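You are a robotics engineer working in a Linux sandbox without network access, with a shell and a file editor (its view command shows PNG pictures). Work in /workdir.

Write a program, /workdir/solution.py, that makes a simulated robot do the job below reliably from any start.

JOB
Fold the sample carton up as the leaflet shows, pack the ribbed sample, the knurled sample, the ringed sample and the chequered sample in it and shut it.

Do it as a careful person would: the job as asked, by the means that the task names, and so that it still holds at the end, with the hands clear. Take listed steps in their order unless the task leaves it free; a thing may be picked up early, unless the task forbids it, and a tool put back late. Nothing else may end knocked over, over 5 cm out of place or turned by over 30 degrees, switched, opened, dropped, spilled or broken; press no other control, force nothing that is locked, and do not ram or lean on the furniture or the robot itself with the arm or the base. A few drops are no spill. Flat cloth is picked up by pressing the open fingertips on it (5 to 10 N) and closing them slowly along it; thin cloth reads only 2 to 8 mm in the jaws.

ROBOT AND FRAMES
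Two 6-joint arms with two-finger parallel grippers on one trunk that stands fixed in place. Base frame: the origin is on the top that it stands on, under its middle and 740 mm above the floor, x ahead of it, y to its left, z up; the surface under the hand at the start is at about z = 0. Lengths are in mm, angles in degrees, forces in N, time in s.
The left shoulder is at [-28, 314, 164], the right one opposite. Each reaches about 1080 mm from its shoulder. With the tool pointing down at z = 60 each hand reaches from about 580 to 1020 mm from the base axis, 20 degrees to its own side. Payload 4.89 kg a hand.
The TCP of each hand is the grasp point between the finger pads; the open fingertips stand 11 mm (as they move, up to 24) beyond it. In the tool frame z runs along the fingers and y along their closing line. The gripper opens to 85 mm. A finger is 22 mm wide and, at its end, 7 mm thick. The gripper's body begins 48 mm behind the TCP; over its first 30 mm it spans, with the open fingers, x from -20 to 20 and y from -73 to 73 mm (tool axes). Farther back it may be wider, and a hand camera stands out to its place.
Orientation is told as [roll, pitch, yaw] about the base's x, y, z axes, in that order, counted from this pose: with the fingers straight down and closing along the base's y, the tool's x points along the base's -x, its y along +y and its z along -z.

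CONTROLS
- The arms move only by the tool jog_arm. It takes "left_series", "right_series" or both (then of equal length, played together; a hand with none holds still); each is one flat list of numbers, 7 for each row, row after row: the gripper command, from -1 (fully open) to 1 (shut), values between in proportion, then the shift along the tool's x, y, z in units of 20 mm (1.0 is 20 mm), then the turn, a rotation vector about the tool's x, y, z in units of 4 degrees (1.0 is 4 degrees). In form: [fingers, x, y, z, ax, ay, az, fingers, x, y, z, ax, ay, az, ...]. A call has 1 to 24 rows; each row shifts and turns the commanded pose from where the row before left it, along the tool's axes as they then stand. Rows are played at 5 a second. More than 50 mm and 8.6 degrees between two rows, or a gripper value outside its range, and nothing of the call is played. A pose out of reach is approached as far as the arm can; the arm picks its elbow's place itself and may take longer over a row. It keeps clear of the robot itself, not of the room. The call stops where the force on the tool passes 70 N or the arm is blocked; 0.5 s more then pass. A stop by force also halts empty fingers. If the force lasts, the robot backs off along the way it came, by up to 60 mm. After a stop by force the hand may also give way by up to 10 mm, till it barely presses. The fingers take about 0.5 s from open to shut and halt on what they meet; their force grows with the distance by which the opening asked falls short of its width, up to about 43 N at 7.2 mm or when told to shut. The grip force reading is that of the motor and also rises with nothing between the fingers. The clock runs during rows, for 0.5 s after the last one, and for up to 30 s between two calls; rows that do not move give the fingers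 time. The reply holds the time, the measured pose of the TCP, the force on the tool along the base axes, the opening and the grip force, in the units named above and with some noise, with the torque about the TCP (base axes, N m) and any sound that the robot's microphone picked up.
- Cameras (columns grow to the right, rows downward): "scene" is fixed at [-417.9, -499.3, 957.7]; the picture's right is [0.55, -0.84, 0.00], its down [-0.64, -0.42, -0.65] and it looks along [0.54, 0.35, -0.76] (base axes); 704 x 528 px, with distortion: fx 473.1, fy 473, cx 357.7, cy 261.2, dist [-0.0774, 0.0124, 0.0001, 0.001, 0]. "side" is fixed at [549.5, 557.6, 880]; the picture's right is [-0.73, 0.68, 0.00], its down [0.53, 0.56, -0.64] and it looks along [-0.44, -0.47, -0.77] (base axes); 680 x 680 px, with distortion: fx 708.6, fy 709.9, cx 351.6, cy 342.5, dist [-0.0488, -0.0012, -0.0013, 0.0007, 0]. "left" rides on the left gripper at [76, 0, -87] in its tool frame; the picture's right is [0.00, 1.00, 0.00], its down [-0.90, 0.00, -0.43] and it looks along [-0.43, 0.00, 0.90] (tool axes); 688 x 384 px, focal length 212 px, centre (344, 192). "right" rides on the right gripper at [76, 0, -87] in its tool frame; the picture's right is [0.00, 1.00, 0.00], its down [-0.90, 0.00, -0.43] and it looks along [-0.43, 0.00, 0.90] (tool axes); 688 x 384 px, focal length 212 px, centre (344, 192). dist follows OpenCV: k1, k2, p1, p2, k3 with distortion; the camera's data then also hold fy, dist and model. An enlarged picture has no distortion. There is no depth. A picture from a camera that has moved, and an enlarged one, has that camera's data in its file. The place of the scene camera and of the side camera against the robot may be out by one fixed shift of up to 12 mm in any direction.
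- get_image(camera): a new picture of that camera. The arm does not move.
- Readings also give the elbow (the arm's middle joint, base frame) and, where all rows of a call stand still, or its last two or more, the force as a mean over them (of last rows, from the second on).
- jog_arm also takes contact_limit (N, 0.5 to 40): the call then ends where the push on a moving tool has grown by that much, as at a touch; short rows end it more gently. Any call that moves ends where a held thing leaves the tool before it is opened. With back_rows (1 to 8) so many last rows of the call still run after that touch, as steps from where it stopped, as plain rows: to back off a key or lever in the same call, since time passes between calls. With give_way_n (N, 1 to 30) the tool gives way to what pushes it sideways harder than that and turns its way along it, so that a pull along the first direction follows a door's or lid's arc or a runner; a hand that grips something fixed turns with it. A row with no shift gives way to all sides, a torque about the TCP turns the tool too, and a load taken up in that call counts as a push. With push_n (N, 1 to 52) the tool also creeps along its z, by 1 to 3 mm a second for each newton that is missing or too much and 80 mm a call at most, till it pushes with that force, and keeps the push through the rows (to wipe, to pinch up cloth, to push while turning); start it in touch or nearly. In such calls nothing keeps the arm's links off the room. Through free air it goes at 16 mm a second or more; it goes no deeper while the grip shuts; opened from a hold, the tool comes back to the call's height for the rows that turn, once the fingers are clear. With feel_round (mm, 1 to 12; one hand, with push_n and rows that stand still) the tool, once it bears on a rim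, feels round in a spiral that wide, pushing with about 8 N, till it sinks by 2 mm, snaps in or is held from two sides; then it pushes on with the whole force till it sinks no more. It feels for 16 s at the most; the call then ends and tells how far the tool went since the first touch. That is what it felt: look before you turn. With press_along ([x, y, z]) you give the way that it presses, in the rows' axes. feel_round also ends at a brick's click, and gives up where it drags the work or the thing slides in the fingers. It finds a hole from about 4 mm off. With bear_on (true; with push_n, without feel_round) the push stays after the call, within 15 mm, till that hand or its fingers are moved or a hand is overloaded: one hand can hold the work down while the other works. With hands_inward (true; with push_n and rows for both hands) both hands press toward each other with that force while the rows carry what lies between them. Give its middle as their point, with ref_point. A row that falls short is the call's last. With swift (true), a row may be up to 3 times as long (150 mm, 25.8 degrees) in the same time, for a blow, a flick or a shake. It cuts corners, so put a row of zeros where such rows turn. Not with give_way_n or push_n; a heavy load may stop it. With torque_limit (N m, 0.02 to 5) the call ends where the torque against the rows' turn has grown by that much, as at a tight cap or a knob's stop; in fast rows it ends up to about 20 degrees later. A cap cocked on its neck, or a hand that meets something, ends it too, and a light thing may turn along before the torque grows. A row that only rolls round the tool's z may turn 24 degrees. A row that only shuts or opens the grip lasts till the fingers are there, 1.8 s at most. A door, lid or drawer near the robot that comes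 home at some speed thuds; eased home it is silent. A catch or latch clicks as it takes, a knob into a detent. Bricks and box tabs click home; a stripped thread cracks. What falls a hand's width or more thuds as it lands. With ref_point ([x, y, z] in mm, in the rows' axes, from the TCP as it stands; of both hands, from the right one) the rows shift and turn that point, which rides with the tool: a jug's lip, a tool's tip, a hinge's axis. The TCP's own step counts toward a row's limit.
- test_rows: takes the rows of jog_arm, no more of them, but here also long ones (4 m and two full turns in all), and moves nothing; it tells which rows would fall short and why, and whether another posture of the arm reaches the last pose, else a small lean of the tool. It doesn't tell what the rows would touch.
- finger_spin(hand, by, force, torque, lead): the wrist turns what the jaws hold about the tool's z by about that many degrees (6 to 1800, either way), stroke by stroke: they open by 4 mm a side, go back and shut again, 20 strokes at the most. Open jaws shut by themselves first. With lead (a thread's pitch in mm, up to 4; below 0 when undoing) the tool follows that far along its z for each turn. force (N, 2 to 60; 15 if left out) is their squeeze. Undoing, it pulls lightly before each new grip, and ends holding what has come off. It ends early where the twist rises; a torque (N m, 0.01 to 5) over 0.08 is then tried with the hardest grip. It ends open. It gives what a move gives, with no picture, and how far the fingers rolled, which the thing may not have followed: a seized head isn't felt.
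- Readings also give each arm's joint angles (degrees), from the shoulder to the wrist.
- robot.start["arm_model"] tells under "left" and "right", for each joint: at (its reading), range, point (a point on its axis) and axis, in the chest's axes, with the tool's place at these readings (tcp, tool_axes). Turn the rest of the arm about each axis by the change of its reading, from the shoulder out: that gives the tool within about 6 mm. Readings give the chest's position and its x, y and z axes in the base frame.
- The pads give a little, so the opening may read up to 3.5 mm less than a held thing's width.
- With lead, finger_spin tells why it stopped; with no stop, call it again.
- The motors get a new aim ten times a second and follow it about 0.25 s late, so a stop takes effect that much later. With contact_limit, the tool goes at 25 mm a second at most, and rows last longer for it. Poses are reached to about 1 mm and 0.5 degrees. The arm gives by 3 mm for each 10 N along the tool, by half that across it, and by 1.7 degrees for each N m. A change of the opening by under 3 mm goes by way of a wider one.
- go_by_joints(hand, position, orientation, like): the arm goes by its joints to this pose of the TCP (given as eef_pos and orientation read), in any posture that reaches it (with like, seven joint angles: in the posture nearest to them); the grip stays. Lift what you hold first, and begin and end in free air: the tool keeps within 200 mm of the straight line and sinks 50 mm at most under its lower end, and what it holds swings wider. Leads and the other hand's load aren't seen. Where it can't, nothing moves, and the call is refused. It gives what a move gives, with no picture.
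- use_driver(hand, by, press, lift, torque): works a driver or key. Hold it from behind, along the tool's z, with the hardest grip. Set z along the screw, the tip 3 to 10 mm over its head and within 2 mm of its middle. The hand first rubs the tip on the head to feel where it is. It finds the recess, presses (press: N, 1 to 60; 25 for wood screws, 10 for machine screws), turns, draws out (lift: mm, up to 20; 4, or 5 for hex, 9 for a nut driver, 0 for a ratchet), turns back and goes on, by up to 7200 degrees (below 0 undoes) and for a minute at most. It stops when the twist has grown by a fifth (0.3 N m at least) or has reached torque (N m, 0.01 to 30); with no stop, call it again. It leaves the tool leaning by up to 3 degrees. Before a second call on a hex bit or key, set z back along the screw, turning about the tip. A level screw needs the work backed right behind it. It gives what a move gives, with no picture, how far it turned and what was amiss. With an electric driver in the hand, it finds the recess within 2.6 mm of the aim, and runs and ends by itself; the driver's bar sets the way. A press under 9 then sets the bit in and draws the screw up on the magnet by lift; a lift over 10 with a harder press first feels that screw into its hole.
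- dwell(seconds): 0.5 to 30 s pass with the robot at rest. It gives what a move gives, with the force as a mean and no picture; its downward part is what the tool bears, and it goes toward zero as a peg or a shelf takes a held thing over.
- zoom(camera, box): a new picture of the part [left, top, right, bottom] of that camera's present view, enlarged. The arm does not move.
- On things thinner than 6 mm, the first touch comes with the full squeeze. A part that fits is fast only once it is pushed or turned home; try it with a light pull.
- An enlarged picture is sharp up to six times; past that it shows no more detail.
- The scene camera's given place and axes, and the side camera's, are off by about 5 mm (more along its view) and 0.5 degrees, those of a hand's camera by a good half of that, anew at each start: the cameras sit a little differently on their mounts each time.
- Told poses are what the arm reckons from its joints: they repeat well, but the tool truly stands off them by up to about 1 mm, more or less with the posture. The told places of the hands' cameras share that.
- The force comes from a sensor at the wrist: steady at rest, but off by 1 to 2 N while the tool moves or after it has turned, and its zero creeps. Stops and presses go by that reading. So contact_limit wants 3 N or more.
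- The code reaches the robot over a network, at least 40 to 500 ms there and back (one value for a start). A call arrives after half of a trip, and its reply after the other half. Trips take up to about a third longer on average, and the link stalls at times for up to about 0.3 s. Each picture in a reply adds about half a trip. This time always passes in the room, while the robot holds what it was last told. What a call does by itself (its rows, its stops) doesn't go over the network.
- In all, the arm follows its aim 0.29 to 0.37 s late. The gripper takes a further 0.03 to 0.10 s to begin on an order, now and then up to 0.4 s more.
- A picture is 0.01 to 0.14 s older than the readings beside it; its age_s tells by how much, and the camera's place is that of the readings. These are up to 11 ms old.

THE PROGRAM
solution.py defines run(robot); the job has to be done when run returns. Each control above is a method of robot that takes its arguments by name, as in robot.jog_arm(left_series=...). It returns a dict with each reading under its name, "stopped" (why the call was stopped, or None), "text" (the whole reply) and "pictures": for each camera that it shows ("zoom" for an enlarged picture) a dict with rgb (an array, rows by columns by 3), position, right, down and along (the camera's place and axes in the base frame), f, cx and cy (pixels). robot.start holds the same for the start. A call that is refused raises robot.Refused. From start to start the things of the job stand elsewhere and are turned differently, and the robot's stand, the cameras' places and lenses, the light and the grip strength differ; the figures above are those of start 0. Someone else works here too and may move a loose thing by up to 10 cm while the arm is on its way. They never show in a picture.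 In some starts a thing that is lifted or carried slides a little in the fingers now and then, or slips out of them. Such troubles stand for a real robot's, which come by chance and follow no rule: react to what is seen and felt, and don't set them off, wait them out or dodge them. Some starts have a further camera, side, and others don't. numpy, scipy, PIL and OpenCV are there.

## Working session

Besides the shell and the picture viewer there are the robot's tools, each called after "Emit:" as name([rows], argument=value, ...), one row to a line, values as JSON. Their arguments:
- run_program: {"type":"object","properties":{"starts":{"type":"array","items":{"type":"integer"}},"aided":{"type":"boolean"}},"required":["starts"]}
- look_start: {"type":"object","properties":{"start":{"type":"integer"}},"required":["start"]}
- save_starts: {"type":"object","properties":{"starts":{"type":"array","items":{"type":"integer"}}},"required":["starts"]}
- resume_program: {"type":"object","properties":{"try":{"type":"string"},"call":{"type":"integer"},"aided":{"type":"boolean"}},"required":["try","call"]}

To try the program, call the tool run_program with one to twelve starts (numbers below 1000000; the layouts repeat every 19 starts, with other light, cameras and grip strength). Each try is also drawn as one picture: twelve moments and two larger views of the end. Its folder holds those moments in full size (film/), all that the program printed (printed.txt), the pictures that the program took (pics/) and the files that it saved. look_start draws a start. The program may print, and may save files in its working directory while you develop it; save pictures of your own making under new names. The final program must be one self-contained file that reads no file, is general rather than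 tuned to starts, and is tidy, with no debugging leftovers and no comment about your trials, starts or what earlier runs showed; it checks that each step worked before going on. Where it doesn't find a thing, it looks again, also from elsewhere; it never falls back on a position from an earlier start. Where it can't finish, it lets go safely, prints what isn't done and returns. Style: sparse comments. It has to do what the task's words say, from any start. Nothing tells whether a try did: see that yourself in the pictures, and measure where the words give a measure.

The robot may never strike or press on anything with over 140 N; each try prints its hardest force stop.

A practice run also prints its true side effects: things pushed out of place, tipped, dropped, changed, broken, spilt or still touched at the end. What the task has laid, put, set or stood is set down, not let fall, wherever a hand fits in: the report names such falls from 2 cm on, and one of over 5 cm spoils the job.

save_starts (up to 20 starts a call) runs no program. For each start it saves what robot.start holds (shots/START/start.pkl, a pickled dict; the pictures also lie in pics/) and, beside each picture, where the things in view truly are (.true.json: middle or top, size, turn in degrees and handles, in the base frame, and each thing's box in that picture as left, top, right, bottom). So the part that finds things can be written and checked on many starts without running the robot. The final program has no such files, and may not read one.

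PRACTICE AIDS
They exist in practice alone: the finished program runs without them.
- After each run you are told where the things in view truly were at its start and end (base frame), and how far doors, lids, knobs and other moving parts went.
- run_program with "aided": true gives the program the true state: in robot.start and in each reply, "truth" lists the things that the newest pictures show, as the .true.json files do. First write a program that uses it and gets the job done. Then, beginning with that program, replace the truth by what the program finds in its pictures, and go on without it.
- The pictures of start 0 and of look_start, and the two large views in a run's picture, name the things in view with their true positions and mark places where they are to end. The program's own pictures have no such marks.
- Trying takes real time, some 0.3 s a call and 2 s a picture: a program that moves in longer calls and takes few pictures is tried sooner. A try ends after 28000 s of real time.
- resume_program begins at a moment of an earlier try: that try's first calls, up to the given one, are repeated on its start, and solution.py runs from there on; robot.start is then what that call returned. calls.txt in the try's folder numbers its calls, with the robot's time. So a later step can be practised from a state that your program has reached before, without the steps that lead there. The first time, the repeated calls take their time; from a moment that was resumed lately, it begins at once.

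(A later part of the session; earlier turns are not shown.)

```bash
cd /workdir && cat plan.py see.py aid.py dbg.py
```

```text
POSTS = ((0, 0, 47, 4, 75), (0, 0, 80, 70, 150), (-25, 0, 55, 150, 400), (60, 420, 84, 4, 400), (60, -420, 84, 4, 400))
HOLDS = [(tool(level(cam), level(way), tilt), tilt) for tilt in (0, 15, 30, 42) for way in range(0, 360 if tilt else 1, 45)
         for cam in range(0, 360, 90)]
BEHIND_TIPS = [i for i in range(18) if i not in (0, 5)]


class Holds:
    """The ways a shut finger can press on the given spots without meeting a raised panel."""

    def __init__(self, spots, shapes):
        holds = [(V(*s) - Z * tip_corner(R, -Z)[2], R, 0., k, tilt) for k, s in enumerate(spots) for R, tilt in HOLDS
                 if tilt < 40 or s[2] > 3]
        hands = Path(x[:3] for x in holds).arm('left').hand
        free = np.min([s.gap(hands[:, BEHIND_TIPS]) - 6 for s in shapes] + [s.gap(hands + (0, 0, 8, 0)) for s in shapes], 0) > 4
        holds = [x for x, ok in zip(holds, free) if ok]
        self.spots, self.poses, self.balls = spots, Path(x[:3] for x in holds), hands[free]
        self.spot, self.tilt = np.array([x[3:] for x in holds]).T


class Task:
    """One fold: the paths that would do it, the spots that hold the carton meanwhile, the shapes it goes through."""

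    def __init__(self, name, ways, shapes, then=(), then_args=()):
        self.name, self.shapes, self.then, self.then_args = name, shapes, then, then_args
        self.then_keys = then and joined(then)
        self.ways = sorted(ways, key=lambda w: w['cost'])
        for k, w in enumerate(self.ways):
            w.update(keys=w['path'].dense(60, 25).few(12), name=(name, k))
        self.keys = joined(w['keys'] for w in self.ways)
        self.cuts = np.cumsum([0] + [len(w['keys']) for w in self.ways])
        self.holds = Holds(sorted({s for w in self.ways for s in w['spots']}), shapes)

    def partners(self, way):
        """The holds that suit a way and keep clear of its hand."""
        if 'partners' not in way:
            i = np.flatnonzero(np.isin(self.holds.spot, [self.holds.spots.index(s) for s in way['spots']]))
            for hand in way['keys'].arm('left').hand:
                i = i[gap(self.holds.balls[i], hand) > 3]
            way['partners'] = i
        return way['partners']


class Packing:
    """The grips on a sample that stands at (x, y, yaw, z), and the poses that set it into the free slots."""

    def __init__(self, name, at, shape, slots):
        self.name, self.at, self.shapes = name, at, [shape]
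        tilts = 0, 15, -15, 30, -30
        self.grips = joined(sample_pose(Z * at[3], level(90 * k), tilt) for tilt in tilts for k in range(4))
        self.puts = joined(sample_pose(p, across * s, tilt) for tilt in tilts for p, across in slots for s in (1, -1))
        grip_tilt, put_tilt = np.repeat(tilts, 4), np.repeat(tilts, 2 * len(slots))
        self.pairs = (grip_tilt[:, None] == put_tilt) & (shape.gap(self.puts.opened(54).arm('left').hand) > 0)
        self.cost = abs(put_tilt) / 2 + np.arange(len(put_tilt)) // 2 % len(slots) * 3
        self.picks = {}


def pinches(shape):
    """The ways the open fingers can straddle a raised wall to take the carton along."""
    walls = [(X * s * 82.5, Y) for s in (1, -1) if shape['side', s] > 70]
    walls += [(Y * 83, X)] * (shape['inner'] > 80 and shape['front'] > 80)
    grips = Path((p + along * d + Z * 28, tool(along * cam, along, tilt), 36.)
                 for p, along in walls for d in (0, 32, -32) for cam in (1, -1) for tilt in (0, 15, -15, 30, -30))
    return grips[shape.gap(grips.arm('left').hand) > 0]


class Planner(Cell):
    """Chooses where the carton is to lie for a fold, which hand folds and how the other holds it down."""

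    def __init__(self, robot):
        super().__init__(robot)
        self.tried, self.samples, self.setbacks = Counter(), {}, 0

    def carton_room(self, shape, at):
        """How far the carton, at each of these places, keeps off the things and posts around it."""
        at = np.reshape(at, (-1, 3))
        xy = (shape.rim[:, 0] + 1j * shape.rim[:, 1]) * np.exp(1j * np.radians(at[:, 2:])) + at[:, :1] + 1j * at[:, 1:2]
        z = shape.rim[:, 2]
        balls = np.stack([xy.real, xy.imag, z + 0 * xy.real, 0 * xy.real], -1).astype(np.float32)
        d = [block_gap(balls, b) for b in self.blocks] + [at[:, 0] - 5, 450 - xy.imag.max(1)]
        d += [abs(xy[:, (z > low) & (z < high)] - x - 1j * y).min(1, initial=999) - r for x, y, r, low, high in POSTS]
        return np.min(d, 0)

    def slides(self, a, b):
        n = 2 + int(max(np.hypot(*(b - a)[:2]) / 10, abs(b - a)[2] / 2))
        room = self.carton_room(self.shape, np.linspace(a, b, n))
        return room.min() >= min(7, room[0] - .5)

    def places(self, margin, fine):
        """The places that the carton can be slid to, nearest first, and the place before each on its way."""
        cell = V(20, 20, 7.5) / fine
        steps = np.mgrid[-17 * fine:17 * fine + 1, -19 * fine:19 * fine + 1, -20 * fine:20 * fine + 1].reshape(3, -1).T
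        steps = steps[(steps[:, 2] == 0) | bool(self.shape.raised)]
        steps = steps[np.linalg.norm(steps, axis=1).argsort()]
        grid = self.place + steps * cell
        keep = ((grid > (10, -40, -110)) & (grid < (340, 340, 60))).all(1) | ~steps.any(1)
        grid, steps = grid[keep], steps[keep]
        room = np.concatenate([self.carton_room(self.shape, g) for g in np.array_split(grid, 20)])
        keep = room >= np.minimum(margin, room[0] - .5 + np.linalg.norm(steps * cell, axis=1) / 12)
        grid, steps = grid[keep], steps[keep]
        a, b = cKDTree(steps).query_pairs(1.8, output_type='ndarray').T
        cost = np.linalg.norm((grid[a] - grid[b]) * (1, 1, 1.5), axis=1)
        far, before = dijkstra(csr_matrix((cost, (a, b)), (len(grid),) * 2), False, 0, True)
        order = far.argsort()[:np.isfinite(far).sum()]
        return grid, order[steps[order, 2] % 2 == 0], before

    def fit(self, task, at, need, cross):
        """The cheapest pair of way and hold with that much room, at one place of the carton."""
        found = []
        for W, H in (('left', 'right'), ('right', 'left')):
            A = task.keys.placed(at).arm(W)
            room = np.minimum.reduceat(self.free(A), task.cuts[:-1])
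            B = None
            for k in np.flatnonzero(room >= need):
                way, rows = task.ways[k], slice(task.cuts[k], task.cuts[k + 1])
                if abs(np.diff(A.q[rows], axis=0)).max() > 120 or self.tried[way['name'], W] > 1:
                    continue
                if task.then and self.follow(task, way, W, at)[0] < need:
                    continue
                if B is None:
                    B = task.holds.poses.placed(at).arm(H)
                    held = np.min([self.free(B), gap(B.end, B.root) - 34, B.hand[:, 0, 0] + 53], 0)
                    cost = abs(B.q - PARK[H].arm(H).q).max(1) / 8 + task.holds.tilt / 3
                i = task.partners(way)
                crossed = (B.hand[:, -4, 1] - A.hand[rows, -4, 1].mean()) * SIDE[W]
                i = i[(held[i] >= need) & (crossed[i] < cross)]
                r = np.minimum(held[i], room[k])
                for balls in A.all[rows]:
                    r = np.minimum(r, gap(B.all[i], balls))
                    i, r = i[r >= need], r[r >= need]
                if len(i):
                    c = cost[i] + way['cost'] - 1.5 * np.minimum(r, 25) + abs(A.q[rows][0] - PARK[W].arm(W).q).max() / 8
                    c += np.clip(crossed[i] + 60, 0, 250) / 3 + 40 * self.tried[way['name'], W]
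                    j = c.argmin()
                    found.append((c[j], task, W, way, task.holds.poses[i[j]], r[j]))
                    if sum(f[2] == W for f in found) >= 4:
                        break
        for f in sorted(found, key=lambda f: f[0])[:3]:
            if self.reachable({f[2]: f[3]['path'][0].placed(at), OTHER[f[2]]: f[4].placed(at)}):
                return f

    def fit_sample(self, task, at, need, _):
        """The cheapest hand, grip and slot with that much room, at one place of the carton."""
        found = []
        for h in SIDE:
            rest = PARK[OTHER[h]].arm(OTHER[h]).all
            picks, puts = task.grips.opened(64).placed(task.at), task.puts.opened(54).placed(at)
            if h not in task.picks:
                A = picks.arm(h)
                close = np.min([self.shape.gap(to_carton(self.place, A.end))] + [block_gap(A.hand, b) for b in self.sample_blocks(task.name)], 0)
                task.picks[h] = A.q, np.minimum(np.minimum(self.free(A, self.blocks[:1]), gap(A.all, rest)), 15 + 2 * close - 99 * (close < 0))
            (q, room), B = task.picks[h], puts.arm(h)
            room = np.minimum(room[:, None], np.minimum(self.free(B), gap(B.all, rest)))
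            cost = task.cost - 2 * np.minimum(room, 25) + abs(q[:, None] - B.q).max(2) / 12
            found += [(cost[i, j] + 30 * self.tried[task.name, h, i], h, i, j) for i, j in np.argwhere(task.pairs & (room >= need))]
        for cost, h, i, j in sorted(found)[:4]:
            a, b = task.grips[i].placed(task.at).shifted(Z * 62), task.puts[j].placed(at).shifted(Z * 75)
            if min(self.best_route(h, a, b, PARK[OTHER[h]], at, True)[0], self.best_route(h, PARK[h], a, PARK[OTHER[h]], at)[0]) > 4:
                return cost, task, h, i, j

    def sample_blocks(self, but):
        return [(x, y, yaw, 23, 23, z + 18, 0) for name, (x, y, yaw, z) in self.samples.items() if name != but]

    def follow(self, task, way, W, at):
        """The best second part of a task for the hand that held the carton, and its room."""
        H = OTHER[W]
        B, stay = task.then_keys.placed(at).arm(H), way['stay'].placed(at).arm(W).all
        room = np.min([self.free(B)] + [gap(B.all, balls) for balls in stay], 0).reshape(len(task.then), -1).min(1)
        turn = abs(B.q - self.at[H].arm(H).q).max(1).reshape(len(task.then), -1)[:, 0]
        upright = task.then_keys.R[:, 2, 2].reshape(len(task.then), -1)[:, 0] ** 2
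        return room.max(), (turn / 20 - np.minimum(room, 22) - 15 * upright).argsort()

    def reachable(self, goals):
        return any(all(self.best_route(h, PARK[h], goals[h], other)[0] > 6 for h, other in ((a, PARK[b]), (b, goals[a])))
                   for a, b in (('left', 'right'), ('right', 'left')))

    def plan(self, tasks, fit, moves):
        """The nearest place of the carton at which one of the tasks can be done, and the way there."""
        more, maps = 6 * min(2, self.setbacks), {(2, 0): (self.place[None], [0], None)}
        for need, cross, most, kind in ((max(2, 8 + more - 3 * moves), 60 + 50 * moves, 1, (2, 0)), (14 + more, 40, 260, (9, 1)),
                                        (8, 60, 600, (9, 1)), (4, 140, 600, (9, 1)), (4, 500, 2500, (1, 2)), (0, 500, 1200, (1, 1))):
            grid, order, before = maps[kind] = maps.get(kind) or self.places(*kind)
            fits = np.array([np.min([self.carton_room(s, grid[order]) for s in t.shapes], 0) > kind[0] + 1 for t in tasks])
            for k in np.flatnonzero(fits.any(0))[:most]:
                found = [f for f in (fit(t, grid[order[k]], need, cross) for t, ok in zip(tasks, fits[:, k]) if ok) if f]
                if found:
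                    way = [order[k]]
                    while way[0]:
                        way.insert(0, before[way[0]])
                    return min(found, key=lambda f: f[0])[1:], grid[way]
        raise Failed('the arms cannot get at the %s' % (tasks[0].name,))

    def straighten(self, way):
        """The same way of the carton in few legs and even steps."""
        out, i = [way[0]], 0
        while i < len(way) - 1:
            j = max(j for j in range(i + 1, len(way)) if j == i + 1 or self.slides(way[i], way[j]))
            n = 1 + int(max(np.hypot(*(way[j] - way[i])[:2]) / 14, abs(way[j] - way[i])[2] / 3))
            out += list(np.linspace(way[i], way[j], n + 1)[1:])
            i = j
        return out

    def grip_for(self, way):
        """The hand and grip that take the carton farthest along its way, and how far."""
        grips = pinches(self.shape) if self.shape.raised else Holds(BASE_SPOTS, [self.shape]).poses
        found = []
        for h in SIDE:
            arms = [grips.placed(at).arm(h) for at in way]
            parked = PARK[OTHER[h]].arm(OTHER[h]).all
            room = np.array([np.minimum(self.free(A), gap(A.all, parked)) for A in arms])
            smooth = abs(np.diff([A.q for A in [arms[0]] + arms], axis=0)).max(2) < 40
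            good = np.cumprod((room > 6) & smooth, 0)
            cost = -99 * good.sum(0) - np.minimum(np.where(good, room, 99).min(0), 25) - 60 * grips.R[:, 2, 2] ** 2
            cost += abs(arms[0].q - self.at[h].arm(h).q).max(1) / 10
            if not self.shape.raised:
                cost += np.linalg.norm(grips.tip[:, :2], axis=1) / 2
            found += [(cost[i], h, grips[i], good[:, i].sum()) for i in cost.argsort()[:6]]
        for _, h, grip, n in sorted(found, key=lambda f: f[0]):
            if n > 1 and self.best_route(h, PARK[h], grip.placed(self.place), PARK[OTHER[h]])[0] > 4:
                return h, grip, n
        raise Failed('no hand can move the carton')


# Pictures

EYE = V(76, 0, -87)
LENS = np.array([[0, 1, 0], [-.903, 0, -.43], [-.43, 0, .903]])
SAMPLES = 'ribbed', 'knurled', 'ringed', 'chequered'


def view_pose(eye, cam):
    """The shut hand with its camera at eye, looking down past the fingers."""
    R = tool(level(cam), -level(cam), 10)
    return pose(eye + R @ (Z * 24 - EYE), R)


def behind_balls(eye, points, balls):
    c = balls[:, :3] - eye
    miss = dot(c, c) - balls[:, 3] ** 2
    far = np.linalg.norm(points - eye, axis=1)[:, None]
    t = (points - eye) / far @ c.T
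    return ((miss > 0) & (miss < t * t) & (t > 0) & (t < far)).any(1)


class View:
    def __init__(self, h, picture, balls):
        self.hand, self.picture, self.balls = h, picture, balls


def true_samples(b):
    for n in SAMPLES:
        t = b.robot.known.get(n + ' sample')
        if t:
            old = b.samples.get(n); yaw = t['yaw'] if old is None else old[2] + (t['yaw'] - old[2] + 45) % 90 - 45
            b.samples[n] = V(*t['centre'][:2], yaw, t['foot_top_z'][0])
def take_stock(b, views):
    b.place = pl(b.robot.start); b.blocks = min(LAYS, key=lambda l: np.abs(V(*l[0]) - b.place).sum())[1]; true_samples(b)
    save(b, 'stock', views); log(b, 'stock', b.place)
def calibrate(b, views):
    save(b, 'calib', views); p = pl(b.robot.now)
    if p is not None and not DRY: b.place = p
    log(b, 'calibrated', len(views), b.place)
def measure(b, view, creases):
    save(b, 'look', [view], creases=creases)
    if DRY: return
    r = b.robot.now; p = pl(r); P = parts(r)
    log(b, 'look', view.hand[0], p, 'off', p - b.place, angles(r), 'Fmax %.0f' % b.robot.fmax); b.place = p; b.robot.fmax = 0
    b.shape = b.shape.but({k: P[n]['now'] for k, n in NAMES.items() if n in P and (k in creases or k in b.shape.folds)})
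def confirm(b, views):
    save(b, 'hover', views); p = pl(b.robot.now)
    if not DRY and p is not None and abs(p - b.place).max() > 3: raise Failed('MOVED %s' % (p - b.place))
def spot_sample(b, view, name):
    save(b, 'spot', [view], name=name); old = b.samples[name]
    if not DRY: true_samples(b)
    if np.hypot(*(b.samples[name] - old)[:2]) > 12: raise Failed('SAMPLE MOVED %s' % (b.samples[name] - old))
def check_load(b, view, name):
    save(b, 'load', [view], name=name)
    if DRY: b.samples[name] = V(*b.at[view.hand].tip[0, :2], 0, 3)
def find_sample(b, name):
    if not DRY: true_samples(b)
    log(b, '  samples', {n[:2]: to_carton(b.place, s[[0, 1, 3]]).round().tolist() for n, s in b.samples.items() if np.hypot(*(s[:2] - b.place[:2])) < 200})
for f in (take_stock, calibrate, measure, confirm, spot_sample, check_load, find_sample): setattr(Eyes, f.__name__, f)


import pickle, time
np.set_printoptions(precision=1, suppress=True, linewidth=200)
DRY = False
LAYS=[((20.0, 165.0, -15.0), [(410.0, 188.0, -100.0, 210.0, 96.5, 270.0, 146.0), (199.1, -230.9, -154.9, 158.0, 45.0, 25.0, 0.0)]), ((167.0, 182.0, -30.0), [(478.0, 69.0, -104.0, 210.0, 96.5, 270.0, 146.0), (289.3, -255.1, -168.1, 158.0, 45.0, 25.0, 0.0)]), ((72.0, 180.0, -24.0), [(449.0, 85.0, -80.0, 210.0, 96.5, 270.0, 146.0), (287.6, -299.3, 29.4, 158.0, 45.0, 25.0, 0.0)]), ((35.0, 168.0, 4.0), [(425.0, 103.0, -81.0, 210.0, 96.5, 270.0, 146.0), (133.3, -263.7, 170.4, 158.0, 45.0, 25.0, 0.0)]), ((41.0, 228.0, 17.0), [(454.0, 117.0, -88.0, 210.0, 96.5, 270.0, 146.0), (213.1, -295.5, -77.3, 158.0, 45.0, 25.0, 0.0)]), ((175.0, 230.0, -6.0), [(480.0, 76.0, -91.0, 210.0, 96.5, 270.0, 146.0), (166.0, -232.5, 148.5, 158.0, 45.0, 25.0, 0.0)]), ((210.0, 164.0, -1.0), [(453.0, 102.0, -86.0, 210.0, 96.5, 270.0, 146.0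), (309.6, -293.2, 159.5, 158.0, 45.0, 25.0, 0.0)]), ((47.0, 225.0, -29.0), [(385.0, 34.0, -100.0, 210.0, 96.5, 270.0, 146.0), (130.7, -290.5, -8.8, 158.0, 45.0, 25.0, 0.0)]), ((89.0, 235.0, 25.0), [(400.0, 143.0, -83.0, 210.0, 96.5, 270.0, 146.0), (253.0, -264.9, 61.2, 158.0, 45.0, 25.0, 0.0)]), ((83.0, 182.0, -22.0), [(461.0, 125.0, -90.0, 210.0, 96.5, 270.0, 146.0), (298.6, -253.9, -164.5, 158.0, 45.0, 25.0, 0.0)]), ((80.0, 219.0, -2.0), [(443.0, 68.0, -72.0, 210.0, 96.5, 270.0, 146.0), (159.5, -274.2, 3.3, 158.0, 45.0, 25.0, 0.0)]), ((110.0, 233.0, -13.0), [(443.0, 93.0, -88.0, 210.0, 96.5, 270.0, 146.0), (290.3, -269.0, -28.8, 158.0, 45.0, 25.0, 0.0)]), ((72.0, 182.0, -12.0), [(492.0, 83.0, -75.0, 210.0, 96.5, 270.0, 146.0), (282.5, -291.5, 168.9, 158.0, 45.0, 25.0, 0.0)]), ((37.0, 165.0, -8.0), [(390.0, 105.0, -97.0, 210.0, 96.5, 270.0, 146.0), (206.3, -242.9, -26.3, 158.0, 45.0, 25.0, 0.0)]), ((15.0, 216.0, -7.0), [(437.0, 119.0, -100.0, 210.0, 96.5, 270.0, 146.0), (152.0, -231.7, -171.7, 158.0, 45.0, 25.0, 0.0)]), ((171.0, 216.0, 12.0), [(426.0, 121.0, -77.0, 210.0, 96.5, 270.0, 146.0), (230.2, -247.8, -3.5, 158.0, 45.0, 25.0, 0.0)]), ((102.0, 204.0, 11.0), [(453.0, 14.0, -99.0, 210.0, 96.5, 270.0, 146.0), (116.5, -241.1, -177.5, 158.0, 45.0, 25.0, 0.0)]), ((66.0, 236.0, 34.0), [(465.0, 109.0, -91.0, 210.0, 96.5, 270.0, 146.0), (291.6, -219.8, -160.2, 158.0, 45.0, 25.0, 0.0)]), ((29.0, 201.0, 11.0), [(450.0, 109.0, -78.0, 210.0, 96.5, 270.0, 146.0), (150.3, -244.8, 164.5, 158.0, 45.0, 25.0, 0.0)])]
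NAMES = {'front': 'front wall', 'top': 'wall top', 'inner': 'inner wall', 'back': 'back wall', 'lid': 'lid', 'flap': 'lid flap'}
for s, c in ((1, 'left'), (-1, 'right')):
    NAMES['side', s] = c + ' side'; NAMES['wing', s] = c + ' lid wing'; NAMES['ear', s, 1] = c + ' front ear'; NAMES['ear', s, -1] = c + ' back ear'
def parts(r): return {t['name'].replace('sample carton ', ''): t for t in r.get('truth', [])}
def angles(r): return ' '.join('%s=%.0f' % (''.join(w[0] for w in k.split()) if k != 'lid' else k, t['now']) for k, t in sorted(parts(r).items()) if abs(t.get('now', 0)) > 2)
def pl(r):
    t = parts(r).get('sample carton')
    return t and V(*t['centre'][:2], t['yaw'] % 360 - 180)

import builtins
def print(*a):
    if DRY or str(a[0]).startswith('Not done'): builtins.print(*a)
    if not DRY:
        with open('log.txt', 'a') as f: builtins.print(*a, file=f)

class Spy:
    """wraps the robot: remembers the newest reply and all truth seen"""
    def __init__(s, robot): s.r = robot; s.start = robot.start; s.Refused = robot.Refused; s.now = robot.start; s.n = 0; s.known = parts(robot.start); s.fmax = 0
    def __getattr__(s, k):
        def f(**a):
            r = getattr(s.r, k)(**a); s.now = r; s.n += 1; s.known.update(parts(r))
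            if r.get('stopped') and 'changed by' not in r['stopped']: print('   STOP', s.n, r['stopped'][:90])
            if r.get('heard') and not DRY: print('   heard', s.n, r['heard'])
            for h in SIDE:
                if h + '_wrist_force' in r and k == 'jog_arm' and h + '_series' in a and 'push_n' not in a: s.fmax = max(s.fmax, np.linalg.norm(r[h + '_wrist_force']))
            return r
        return f

def log(b, *a):
    print('[%d t%.0f]' % (b.robot.n, b.last['time_s']), *a)
def wrap(cls, name, before=None, after=None):
    f = getattr(cls, name)
    def g(b, *a, **k):
        if before: before(b, *a, **k)
        t = time.process_time(); r = f(b, *a, **k); b.cpu = time.process_time() - t
        if after: after(b, r, *a, **k)
        return r
    setattr(cls, name, g)
def keep(b, v, *a):
    v.truth = b.robot.now.get('truth'); v.n = b.robot.n; v.at = {h: tuple(b.read(h))[0] for h in SIDE}
def save(b, kind, views, **more):
    if DRY: return
    pickle.dump(dict(kind=kind, place=b.place, folds=b.shape.folds, samples=dict(b.samples), blocks=b.blocks, known=b.robot.known, more=more,
                     views=[dict(hand=v.hand, balls=v.balls, truth=v.truth, at=v.at, n=v.n, picture={k: v.picture[k] for k in ('rgb', 'position', 'right', 'down', 'along', 'f', 'cx', 'cy')}) for v in views]),
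                open('d%03d_%s.pkl' % (b.robot.n, kind), 'wb'))
wrap(Eyes, 'picture', after=keep)
wrap(Planner, 'plan', after=lambda b, r, *a: log(b, 'plan', r[0][0].name, r[0][1], r[1][-1], 'cost %.0f room %.0f' % (r[0][2]['cost'], r[0][4]) if len(r[0]) == 5 else r[0][0].grips.R[r[0][2], :, 2], 'legs %d cpu %.0f' % (len(r[1]), b.cpu)))
wrap(Cell, 'bear', after=lambda b, r, *a: log(b, '  bear', to_carton((0, 0, b.place[2]), r[0]), '%.0f N' % (r[1] * 4)))
_play = Hands.play
def play(b, paths, **k):
    r = _play(b, paths, **k)
    if r and 'fell short' in r and k.get('step') != 12:
        print('   SHORT', b.robot.n, r, {h: (b.read(h).tip[0], b.read(h).arm(h).q[0]) for h in SIDE}, b.last['text'][:0], [l for l in b.last['text'].split('\n') if ':' not in l[:24] or 'short' in l][:3])
    return r
Hands.play = play
_run = run
def run(robot):
    r = Spy(robot)
    try: _run(r)
    except Exception:
        import traceback; print('Not done', traceback.format_exc()[-700:])
    print('END', r.n, angles({'truth': list(r.known.values())}))
```

```bash
cd /workdir && cat job.py res.py mkres.py e.py lg.sh mk.sh
```

```text
class Eyes(Planner):
    """Keeps up with where things are."""

    def picture(self, h, points=None):
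        """A picture from a hand, enlarged round the points if any are given."""
        balls = np.vstack([self.read(k).arm(k).all[0] for k in SIDE] + [MAST])
        if points is None:
            return View(h, self.robot.get_image(camera=h)['pictures'][h], balls)
        whole, at = self.robot.start['pictures'][h], self.read(h)
        p = (points - at.tcp[0] - at.R[0] @ EYE) @ at.R[0] @ LENS.T
        size = V(*whole['rgb'].shape[1::-1])
        p = np.clip(p[:, :2] / p[:, 2:] * whole['f'] + (whole['cx'], whole['cy']), 0, size)
        half = size / 2 * min(1, ((np.ptp(p, axis=0) + 44) / size).max())
        middle = np.clip((p.min(0) + p.max(0)) / 2, half, size - half)
        box = np.rint(np.r_[middle - half, middle + half]).astype(int).tolist()
        return View(h, self.robot.zoom(camera=h, box=box)['pictures']['zoom'], balls)

    def viewpoints(self, points, yaw, hands=SIDE, turns=(0, 180)):
        """Poses from which a hand sees most of the points, the best first."""
        middle, found = (points.min(0) + points.max(0)) / 2 * (1, 1, 0), []
        shifts = [V(x, y, z) for z in (0, 70) for x, y in ((0, 0), (50, 0), (-50, 0), (0, 70), (0, -70), (100, 0))]
        options = [(d, turn + off, np.linalg.norm(d) / 5 + abs(off) / 2) for d in shifts for turn in turns for off in (0, 22, -22, 45, -45)]
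        poses = joined(view_pose(middle + Z * 330 + d, yaw + turn) for d, turn, _ in options)
        for h in hands:
            A, room = poses.arm(h), self.room(h, poses, PARK[OTHER[h]], self.place)
            travel = abs(A.q - self.at[h].arm(h).q).max(1)
            for i in np.flatnonzero(room > 14):
                eye = poses.tcp[i] + poses.R[i] @ EYE
                p = (points - eye) @ poses.R[i] @ LENS.T
                seen = (abs(p[:, :2] / p[:, 2:]) < (1.5, .85)).all(1) & ~behind_balls(eye, points, np.vstack([A.all[i], MAST]))
                found.append((options[i][2] + travel[i] / 10 - min(room[i], 35) / 2 - 300 * seen.mean(), h, poses[i]))
        return [f[1:] for f in sorted(found, key=lambda f: f[0])]

    def view(self, points, viewpoints):
        """Goes to the first of the viewpoints that can be got to and takes a picture of the points."""
        for h, goal in viewpoints[:6]:
            try:
                self.arrange({h: goal, OTHER[h]: PARK[OTHER[h]]})
                return self.picture(h, points)
            except Failed as why:
                print('view', why)
                self.retreat()
        raise Failed('no hand gets to a place to look from')

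    def overview(self, shift=0 * Z):
        views = []
        for x, high in ((420, 600), (150, 520)):
            self.arrange({h: view_pose(V(x, 230 * s - 30, high) + shift, 180) for h, s in SIDE.items()})
            views += [self.picture(h) for h in SIDE]
        return views

    def survey(self):
        self.blocks = [(500, 0, 0, 250, 600, 280, 0)]
        self.must({h: at.shifted(Z * max(0, 345 - at.tip[0, 2])) for h, at in self.at.items()})
        self.take_stock(self.overview())
        rim, views = to_base(self.place, self.shape.rim), []
        for h in SIDE:
            for turns in ((0,), (90, 270), (180,)):
                viewpoints = self.viewpoints(rim, self.place[2], [h], turns)
                with suppress(Failed):
                    views.append(self.view(rim, viewpoints))
        self.calibrate(views)

    def look(self, creases=()):
        """Looks down on the carton and measures its place and the given creases."""
        rim = to_base(self.place, self.shape.rim)
        self.measure(self.view(rim, self.viewpoints(rim, self.place[2])), creases)


class Job(Eyes):
    def approach(self, goals):
        """Brings the hands over their goals, and down if the carton is still where it was seen."""
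        self.arrange({**PARK, **{h: g.shifted(Z * 62) for h, g in goals.items()}})
        self.confirm([self.picture(h) for h in goals])
        self.lower(goals)

    def moved_to(self, place):
        """Notes the carton's new place and that of the samples in it."""
        for name, (x, y, yaw, z) in self.samples.items():
            p = to_carton(self.place, V(x, y, z))
            if abs(p[:2]).max() < 80:
                self.samples[name] = V(*to_base(place, p)[:2], yaw + place[2] - self.place[2], z)
        self.place = place

    def carry(self, way):
        """Slides the carton over the table: by a wall if one stands, else under a pressing finger."""
        way = self.straighten(way)
        h, grip, n = self.grip_for(way)
        if self.shape.raised:
            held = pose(grip.tip[0], grip.R[0], 7.5 if abs(grip.tip[0, 1] - 83) < 1 else 0)
            self.approach({h: grip.placed(self.place)})
            self.must({h: held[[0, 0, 0]].placed(self.place)})
            if not 1 < self.width(h) - held.w[0] < 6:
                raise Failed('the wall is not between the fingers')
        else:
            grip, held = grip.shifted(Z * 3), grip.shifted(-Z * 6)
            self.approach({h: grip.placed(self.place)})
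            self.must({h: held[[0, 0]].placed(self.place)}, step=1.2)
        self.must({h: joined(held.placed(at) for at in [*way[:n], way[n - 1]])})
        self.moved_to(way[n - 1])
        self.must({h: (grip[[0, 0]] + grip.shifted(Z * 50)).placed(self.place)})

    def position(self, tasks, fit):
        """Moves the carton till one of the tasks can be done; tells how."""
        for moves in range(8):
            how, route = self.plan(tasks, fit, moves)
            if len(route) == 1:
                return how
            self.carry(route)
            self.look()
        raise Failed('the carton cannot be brought into reach')

    def prepare(self, tasks):
        """Places the carton, holds it down and brings the other hand to the start of one of the tasks."""
        task, W, way, hold, _ = self.position(tasks, self.fit)
        self.tried[way['name'], W] += 1
        path, hold = way['path'].placed(self.place), hold.placed(self.place)
        self.approach({W: path[0], OTHER[W]: hold.shifted(Z * 2.5)})
        if 'fall short' in self.robot.test_rows(**{W + '_series': path.few(20).rows()})['text']:
            raise Failed('the fold is out of reach')
        self.hold(OTHER[W], 40 if hold.tip[0, 2] < 30 else 20)
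        return task, W, way

    def ahead(self, d):
        return rv(Z, self.place[2]) @ d

    def fold_panel(self, task, W, way):
        out, args = self.ahead(PANELS[task.name][2]), way['args']
        fold = fold_path(*args, way['top']).placed(self.place)
        if self.shape[task.name] < 25:
            d, over = self.bear(W, pry_path(*args).placed(self.place)[0], out, 17)
            self.must({W: pry_path(*args, over).placed(self.place).shifted(d)})
            fold = fold.shifted(d)
        self.must({W: fold + fold[[-1, -1]]})
        # A crease that is held bent springs back less; the flap is to stay springy.
        self.dwell(.5 if task.name == 'flap' else 9)
        self.must({W: fold[[-3, -5, -7, -8, -9]] + fold[-9].shifted(out * 6 + Z * 50)})

    def fold_ear(self, task, W, way):
        self.must({W: way['path'][1:].placed(self.place)})

    def stand_front(self, task, W, way):
        u, R = way['args']
        args = V(u, 141.7, 1.5), Y, 3.8 + front_edge(u), R
        d, over = self.bear(W, pry_path(*args).placed(self.place)[0], self.ahead(Y), 16)
        stand = stand_path(u, R)
        self.must({W: (pry_path(*args, over, 45) + stand[0].shifted(Z * 3) + stand).placed(self.place).shifted(d)})

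    def roll_front(self, task, W, way):
        """Rolls the front wall over the ears; the other hand then presses on its top till both tabs click home."""
        H, roll = OTHER[W], way['path'].placed(self.place)
        self.clicks = 0
        self.must({W: roll[1:]})
        if self.width(W) < 9.2:
            print('thin', self.width(W))
        self.shape = self.shape.but(DOUBLE_WALL)
        self.release()
        press = task.then[self.follow(task, way, W, self.place)[1][0]].placed(self.place)
        self.arrange({H: press})
        idle, self.holder = self.force(H)[2], H
        for w in (8.5, 5, 11, 2):
            self.grip(W, w)
            for dz in range(9, 31, 3):
                if self.play({H: press.shifted(-Z * dz)[[0, 0]]}, step=1.5) or self.force(H)[2] - idle > 33:
                    break
            if self.clicks >= 2:
                self.must({H: press, W: self.at[W].opened(34)[[0, 0, 0]]})
                return self.must({W: self.at[W].shifted(-self.at[W].R[0, :, 2] * 60)})
            self.must({H: press.shifted(-Z * 12)})
        raise Failed('the tabs do not click home')

    def raise_lid(self, task, W, way):
        path = way['path'].placed(self.place)
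        self.must({W: path[1:5]}, step=20)
        if self.width(W) < 1:
            raise Failed('the wing is not between the fingers')
        self.must({W: path[5:26]})
        self.dwell(8)
        self.must({W: path[26:]})

    def shut_lid(self, task, W, way):
        """One hand brings the lid down, wings inside; the other lets go of the front wall and tucks the flap in."""
        H = OTHER[W]
        lid = lambda *angles: joined(lid_pose(*way['args'], a) for a in angles).placed(self.place)
        self.must({W: way['path'][1:].placed(self.place)})
        self.release()
        self.shape = task.shapes[-1]
        k = self.follow(task, way, W, self.place)[1][0]
        tuck = lambda angles: joined(tuck_pose(*task.then_args[k], a, f) for a, f in angles).placed(self.place)
        self.arrange({H: task.then[k][0].placed(self.place)})
        self.must({W: lid(58, 60, 62, 64, 66, 68, 68)})
        self.must({H: tuck([(68, 25)]).shifted(Z * 8) + tuck((68, f) for f in (25, 40, 50, 58, 66, 74, 74, 82, 90, 96, 102, 102))})
        down = 70, 72, 74, 76, 78, 79, 79
        self.must({W: lid(*down), H: tuck((a, 102) for a in down)})
        self.must({H: self.at[H].shifted(self.ahead(Y * 20 + Z * 6))}, step=7)
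        self.must({W: lid(82, 85, 88, 90, 92, 92)})
        at = self.at[W]
        self.must({W: at.shifted(self.ahead(-Y * 6)) + at.shifted(-at.R[0, :, 2] * 70)}, step=10)

    def recover(self, why):
        print('Trying again:', why)
        self.setbacks += 1
        self.retreat()

    def fold(self, creases, least, make_task, act, after):
        """Works at the creases till each is seen to stand at the least angle or more."""
        self.setbacks = 0
        for _ in range(4 + 2 * len(creases)):
            todo = [name for name in creases if self.shape[name] < least]
            if not todo:
                return
            try:
                task, W, way = self.prepare([make_task(self.shape, name) for name in todo])
                act(task, W, way)
                self.release()
                self.shape, self.setbacks = self.shape.but(after(task.name)), 0
            except Failed as why:
                self.recover(why)
            self.look([*{name for crease in creases for name in after(crease)}])
        if any(self.shape[name] < least for name in creases):
            raise Failed('the card does not stay folded')

    def slot_of(self, name):
        u, v, z = to_carton(self.place, self.samples[name][[0, 1, 3]])
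        return next((k for k, (p, _) in enumerate(SLOTS) if abs(p - (u, v, z)).max() < 9), None)

    def holding(self, h):
        if not 40 < self.width(h) < 50:
            raise Failed('the sample is not between the fingers')

    def pack_sample(self, name):
        taken = [to_carton(self.place, V(*b[:2], 0)) for b in self.sample_blocks(name)]
        slots = [(p, across) for p, across in SLOTS if all(abs(p - t)[:2].max() > 45 for t in taken)]
        task, h, i, j = self.position([Packing(name, self.samples[name], self.shape, slots)], self.fit_sample)
        self.tried[name, h, i] += 1
        grip, put = task.grips[i], task.puts[j].placed(self.place)
        self.arrange({**PARK, h: grip.opened(64).placed(self.samples[name]).shifted(Z * 62)})
        self.spot_sample(self.picture(h), name)
        self.lower({h: grip.opened(64).placed(self.samples[name])})
        self.grip(h, 36)
        self.holding(h)
        self.loaded, put = h, put.opened(36)
        self.must({h: self.at[h].shifted(Z * 20)}, step=10, carrying=True)
        self.arrange({h: put.shifted(Z * 75)})
        self.holding(h)
        self.check_load(self.picture(h), name)
        self.must({h: put.shifted(Z * 30)}, step=22, carrying=True)
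        self.set_down()

    def pack(self):
        for _ in range(12):
            todo = [name for name in SAMPLES if self.slot_of(name) is None]
            if not todo:
                return
            try:
                self.pack_sample(todo[0])
            except Failed as why:
                self.recover(why)
            self.look()
            self.find_sample(todo[0])
        raise Failed('not all samples are in the carton')

    def steps(self):
        sides, wings = ([(name, s) for s in (1, -1)] for name in ('side', 'wing'))
        ears = [('ear', s, t) for s in (1, -1) for t in (1, -1)]
        side_up = lambda name: {name: 87, ('ear', name[1], 1): -13, ('ear', name[1], -1): -13}
        return {
            'find the carton and the samples': self.survey,
            'fold up the sides': lambda: self.fold(sides, 80, side_task, self.fold_panel, side_up),
            'turn in the ears': lambda: self.fold(ears, 68, ear_task, self.fold_ear, lambda name: {name: 83}),
            'raise the front wall': lambda: self.fold(['front'], 10, stand_task, self.stand_front, lambda _: {'front': 16, 'top': 7, 'inner': 7}),
            'roll the front wall over': lambda: self.fold(['front'], 82, roll_task, self.roll_front, lambda _: DOUBLE_WALL),
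            'crease the flap': lambda: self.fold(['flap'], 42, flap_task, self.fold_panel, lambda name: {name: 53}),
            'crease the wings': lambda: self.fold(wings, 86, wing_task, self.fold_panel, lambda name: {name: 93}),
            'raise the back wall': lambda: self.fold(['back'], 42, lift_task, self.raise_lid, lambda name: {name: 55, 'lid': 0}),
            'pack the samples': self.pack,
            'shut the lid': lambda: self.fold(['lid'], 85, shut_task, self.shut_lid, lambda _: {'back': 89, 'lid': 91, 'flap': 88})}


DOUBLE_WALL = {'front': 90, 'top': 90, 'inner': 90, **{('side', s): 90 for s in (1, -1)}, **{('ear', s, 1): 90 for s in (1, -1)}}


def run(robot):
    job = Job(robot)
    steps = job.steps()
    try:
        for title in list(steps):
            steps[title]()
            del steps[title]
    except (Failed, robot.Refused) as why:
        print('Not done: %s. Reason: %s.' % ('; '.join(steps), why))
        job.retreat()

def resumed(robot):
    lay, place, folds, samples, step, _ = RES[min(RES, key=lambda t: abs(t - robot.start['time_s']))]
    b = Job(Spy(robot)); b.blocks = LAYS[lay][1]; b.place = V(*place); b.shape = Shape(folds); b.samples = {k: V(*v) for k, v in samples.items()}
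    for h in SIDE:
        if b.width(h) < 3.5: b.at[h] = b.read(h, 0.)
        if h not in robot.start['pictures']: robot.start['pictures'][h] = dict(f=212.2, cx=344., cy=192., rgb=np.zeros((384, 688, 3)))
    p = pl(robot.start)
    if p is not None: b.place = p
    return b, step
def trace(b, keys='fw wt iw', rows=24):
    """logs after every call; rows < 24 splits the paths"""
    play = b.play
    def one(paths, **k):
        r = play(paths, **k); a = ' '.join(x for x in angles(b.last).split() if x.split('=')[0] in keys.split()); p = pl(b.last)
        builtins.print(b.robot.n, *['%s %s F%s w%.1f' % (h[0], to_carton(b.place, b.read(h).tip[0]), (rv(Z, -b.place[2]) @ b.force(h)).round().astype(int), b.width(h)) for h in paths],
                       '' if p is None or abs(p - b.place).max() < 2 else 'MOVED %s' % to_carton((0, 0, b.place[2]), p - b.place), a, b.last.get('heard') or '', (r or '')[:60])
        return r
    def split(paths, **k):
        if rows >= 24 or len(paths) > 1 or k: return one(paths, **k)
        (h, p), = paths.items()
        for i in range(0, len(p), rows):
            r = one({h: p[i:i + rows]})
            if r: return r
    b.play = split
def untrace(b): del b.play
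import sys,pickle,re,glob,os
# mkres.py run start lookcall step  -> adds state to res_tab.py ; resume at lookcall-1
run,start,call,step=sys.argv[1:5]; call=int(call); D=f'runs/{run}_start{start}'
d=pickle.load(open(f'{D}/d{call:03d}_look.pkl','rb'))
t=[l.split()[1] for l in open(D+'/calls.txt') if l.split()[0]==str(call-1)][0]
extra=sys.argv[5] if len(sys.argv)>5 else '{}'
row=(int(start)%19,d['place'].tolist(),{**d['folds'],**eval(extra)},{k:v.tolist() for k,v in d['samples'].items()},int(step),f'{run}_start{start} call {call-1}')
open('res_tab.py','a').write(f'RES[{t}] = {row}\n'); print(row[-1],t,row[2])


def run(robot):
    b, step = resumed(robot); np.set_printoptions(formatter={'float': '{:.1f}'.format})
    for mk, act, rows in [(stand_task, b.stand_front, 3), (roll_task, b.roll_front, 4)][step - 3:]:
        task, W, way = b.prepare([mk(b.shape, 'front')])
        builtins.print(W, b.place, 'u', way['path'].tip[0], 'z', way['path'].R[0, :, 2], 'x', way['path'].R[0, :, 0], 'hold', to_carton(b.place, b.at[OTHER[W]].tip[0]))
        trace(b, rows=rows); act(task, W, way); untrace(b); b.release(); b.shape = b.shape.but({'front': 16, 'top': 3, 'inner': 20}) if mk is stand_task else b.shape
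        b.look(['front', 'top', 'inner']); builtins.print(angles(b.robot.now))
# lg.sh run start from_pattern [n]
awk "/$3/{f=1} f" runs/$1_start$2/log.txt | sed -E 's/ (lbe|lfe|rbe|rfe|ls|rs)=[-0-9]+//g; s/cpu [0-9]+//; s/stopped in row//; s/; the comm.*//; s/ +/ /g; s/\. / /g; s/\.\]/]/g' | grep -v '^Trying again: *[0-9]' | cut -c1-120 | head -${4:-20}
cat lib0.py kin.py core.py model.py ops.py act.py plan.py see.py job.py "$@" > solution.py; python3 -m py_compile solution.py
```

```bash
cd /workdir && grep -v SHORT runs/059_start31/log.txt | tail -32 | cut -c1-220; echo; sed -n '335,356p' runs/059_start31/calls.txt | cut -c1-260; echo; tail -30 runs/043_start1/printed.txt | cut -c1-250
```

```text
   heard 232 click, click
[240 t560] look l [116. 153. -52.] off [ 0. -1.  0.] iw=98 lbe=85 lfe=90 ls=89 rbe=84 rs=89 wt=81 Fmax 38
[240 t560] plan flap right [116. 153.   8.] cost 30 room 15 legs 9 cpu 1
[250 t585] look l [117. 154.   8.] off [1. 1. 0.] iw=98 lbe=85 lfe=90 ls=90 rbe=84 rs=89 wt=80 Fmax 2
[250 t585] plan flap right [117. 154.   8.] cost 0 room 12 legs 1 cpu 0
[262 t604]   bear [0.7 0.5 0.2] 15 N
[270 t622] look l [117. 154.   8.] off [0. 0. 0.] iw=99 lbe=85 ls=90 rbe=84 rfe=90 rs=89 wt=80 Fmax 15
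[270 t622] plan ('wing', 1) left [117. 154.   8.] cost 0 room 23 legs 1 cpu 0
[285 t644]   bear [-0.7  0.5 -0.5] 16 N
[294 t677] look r [115. 154.   9.] off [-2.  0.  1.] iw=99 lbe=85 lfe=90 llw=95 ls=90 rbe=84 rs=89 wt=80 Fmax 16
[294 t677] plan ('wing', -1) right [115. 134.   9.] cost 0 room 30 legs 2 cpu 0
[305 t699] look r [115. 134.   9.] off [0. 0. 0.] iw=99 lbe=85 lfe=90 llw=94 ls=90 rbe=84 rs=89 wt=80 Fmax 2
[305 t699] plan ('wing', -1) right [115. 134.   9.] cost 0 room 30 legs 1 cpu 0
[318 t721]   bear [ 1.2  0.2 -0.1] 15 N
[327 t754] look r [114. 135.   9.] off [-1.  1.  0.] lbe=85 lfe=90 llw=94 ls=90 rbe=84 rlw=92 rs=89 wt=80 Fmax 16
[327 t754] plan back right [134. 135.  24.] cost 0 room 21 legs 3 cpu 0
[337 t774] look l [134. 136.  23.] off [ 0.  1. -1.] lbe=85 llw=94 ls=90 rbe=84 rfe=90 rlw=92 rs=89 wt=80 Fmax 1
[337 t774] plan back right [134. 136.  23.] cost 0 room 21 legs 1 cpu 0
[353 t815] look l [135. 137.  24.] off [1. 1. 1.] bw=35 iw=95 lbe=86 llw=94 lf=54 rbe=84 rlw=90 rs=89 wt=84 Fmax 6
[353 t815] plan back right [135. 137.  24.] cost 0 room 20 legs 1 cpu 0
[369 t855] look l [137. 139.  24.] off [2. 2. 0.] bw=36 iw=87 lbe=86 llw=94 lf=53 rbe=86 rlw=91 rs=90 wt=92 Fmax 25
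[369 t855] plan back right [137. 139.  24.] cost 0 room 10 legs 1 cpu 0
[385 t895] look l [135. 138.  24.] off [-2. -1.  0.] bw=36 lbe=86 lfe=90 llw=90 ls=90 lf=48 rbe=85 rlw=91 wt=92 Fmax 11
[385 t895] plan back right [135. 138.  24.] cost 0 room 9 legs 1 cpu 0
[401 t935] look l [134. 137.  23.] off [-1. -1. -1.] bw=36 lbe=86 lfe=90 llw=91 ls=90 lf=48 rbe=85 rlw=91 wt=92 Fmax 12
[401 t935] plan back right [134. 137.  23.] cost 0 room 20 legs 1 cpu 0
[417 t978] look l [136. 137.  23.] off [2. 0. 0.] bw=36 iw=87 lbe=86 llw=91 lf=47 rbe=85 rlw=90 rs=90 wt=92 Fmax 10
[417 t978] plan back right [136. 137.  23.] cost 15 room 13 legs 1 cpu 0
Trying again: there is no clear way for the arms
[419 t980] look l [136. 137.  23.] off [0. 0. 0.] bw=36 lbe=86 llw=91 ls=90 lf=47 rbe=85 rlw=90 rs=90 wt=92 Fmax 2
Not done: raise the back wall; pack the samples; shut the lid. Reason: the card does not stay folded.
END 419 bw=36 fw=89 iw=87 lbe=86 lfe=90 llw=91 ls=90 lf=47 rbe=85 rfe=90 rlw=90 rs=90 wt=92

335 770.1 s jog_arm
336 774.2 s jog_arm
337 774.3 s zoom
338 780.0 s jog_arm
339 781.7 s jog_arm
340 781.8 s get_image
341 781.9 s get_image
342 783.1 s jog_arm
343 785.1 s jog_arm
344 785.1 s test_rows
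345 787.4 s jog_arm
346 789.2 s jog_arm
347 794.1 s jog_arm
348 802.6 s dwell
349 805.6 s jog_arm
350 806.9 s jog_arm
351 813.2 s jog_arm
352 815.0 s jog_arm
353 815.0 s zoom
354 821.2 s jog_arm
355 822.1 s jog_arm
356 822.2 s get_image

  located [214. 110. -10.] off [ 1. -1.  0.]
plan ('wing', -1) right [214. 110. -10.] cost 0 room 20 1 t 358
  bear dz 0.3 True felt 15.6 is [ 2.1 -1.7 -0.4]
  pried t382 F [ 0.4 -0.4  0.6] w 0.0 ([215.0, 109.0, 2.0], 171.0, 0) rlw=18 
  over t396 F [-1.   0.5  3.6] w 0.0 ([215.0, 109.0, 2.0], 171.0, 0) rlw=155 
  done t398 F [ 0.  -0.1 -0.3] w 0.0 ([215.0, 109.0, 2.0], 171.0, 0) rlw=93 
  located [215. 109.  -9.] off [ 1. -1.  1.]
plan back right [215. 109.  -9.] cost 0 room 36 1 t 398
  pinch t410 F [ 0.5 -1.1  3.2] w 3.2 ([215.0, 110.0, 2.0], 171.0, 0) bw=-0 llw=90 lid=-0 rlw=93 
  up t414 F [ 7.9 -7.9  6.1] w 3.2 ([215.0, 110.0, 1.0], 170.0, 0) llw=92 lid=1 rlw=92 
  free t426 F [ 0.1 -1.5  2.4] w 30.0 ([215.0, 110.0, 2.0], 170.0, 0) llw=91 lid=-0 
  located [215. 110. -10.] off [ 0.  1. -1.]
plan lid right [215. 110.   5.] cost 15 room 29 3 t 426
  pinched 2.8
  slid [ 0.6  2.6 -0.7]
  located [215. 109.   5.] off [ 0. -1.  0.]
plan lid right [215. 109.   5.] cost 15 room 29 1 t 443
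  over t454 F [ 0.4 -1.2  6.6] w 72.0 ([215.0, 109.0, 1.0], -175.0, 0) bw=90 llw=91 lid=37 rlw=92 
  let go t455 F [-0.6  0.1  1.3] w 70.8 ([190.0, 212.0, 2.0], -167.0, 0) bw=58 llw=91 lid=17 rlw=92 
  tuck 25 [-0.3 -0.2 -0.9] 25 [-0.2  0.5 -0.9]
  low t460 F [-0.6  0.4  1.8] w 70.8 ([184.0, 231.0, 2.0], -166.0, 0) bw=55 llw=91 lid=16 lf=48 rlw=92 
  tuck t462 F [ 0.5  3.6 -0.5] w 0.0 ([184.0, 232.0, 2.0], -166.0, 0) bw=55 llw=91 lid=16 lf=48 rlw=92 
  tuck t464 F [-0.1  3.  -0.3] w 0.0 ([184.0, 232.0, 2.0], -166.0, 0) bw=55 llw=91 lid=16 lf=48 rlw=92 
  W t464 F [-0.5  0.6  1.5] w 70.8 ([184.0, 232.0, 2.0], -166.0, 0) bw=55 llw=91 lid=16 lf=48 rlw=92 
  in t466 F [ 0.3  3.3 -0.5] w 0.0 ([183.0, 236.0, 2.0], -166.0, 0) bw=53 llw=91 lid=16 rlw=92 
  out t467 F [-0.2  0.8  1.7] w 70.8 ([183.0, 236.0, 2.0], -166.0, 0) bw=53 llw=91 lid=16 rlw=92 
  home t469 F [-0.7  0.7  1.8] w 70.8 ([183.0, 237.0, 2.0], -165.0, 0) bw=51 llw=91 lid=16 rlw=92 
  off t471 F [-0.3  0.9  0.7] w 70.8 ([183.0, 238.0, 2.0], -165.0, 0) bw=49 llw=91 lid=15 lf=48 rlw=92 
bw=49 fw=89 iw=88 lbe=87 llw=91 ls=89 lid=15 lf=48 rbe=87 rlw=92 wt=91
bw=49 fw=89 iw=88 lbe=87 llw=91 ls=89 lid=15 lf=48 rbe=87 rlw=92 wt=91
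```

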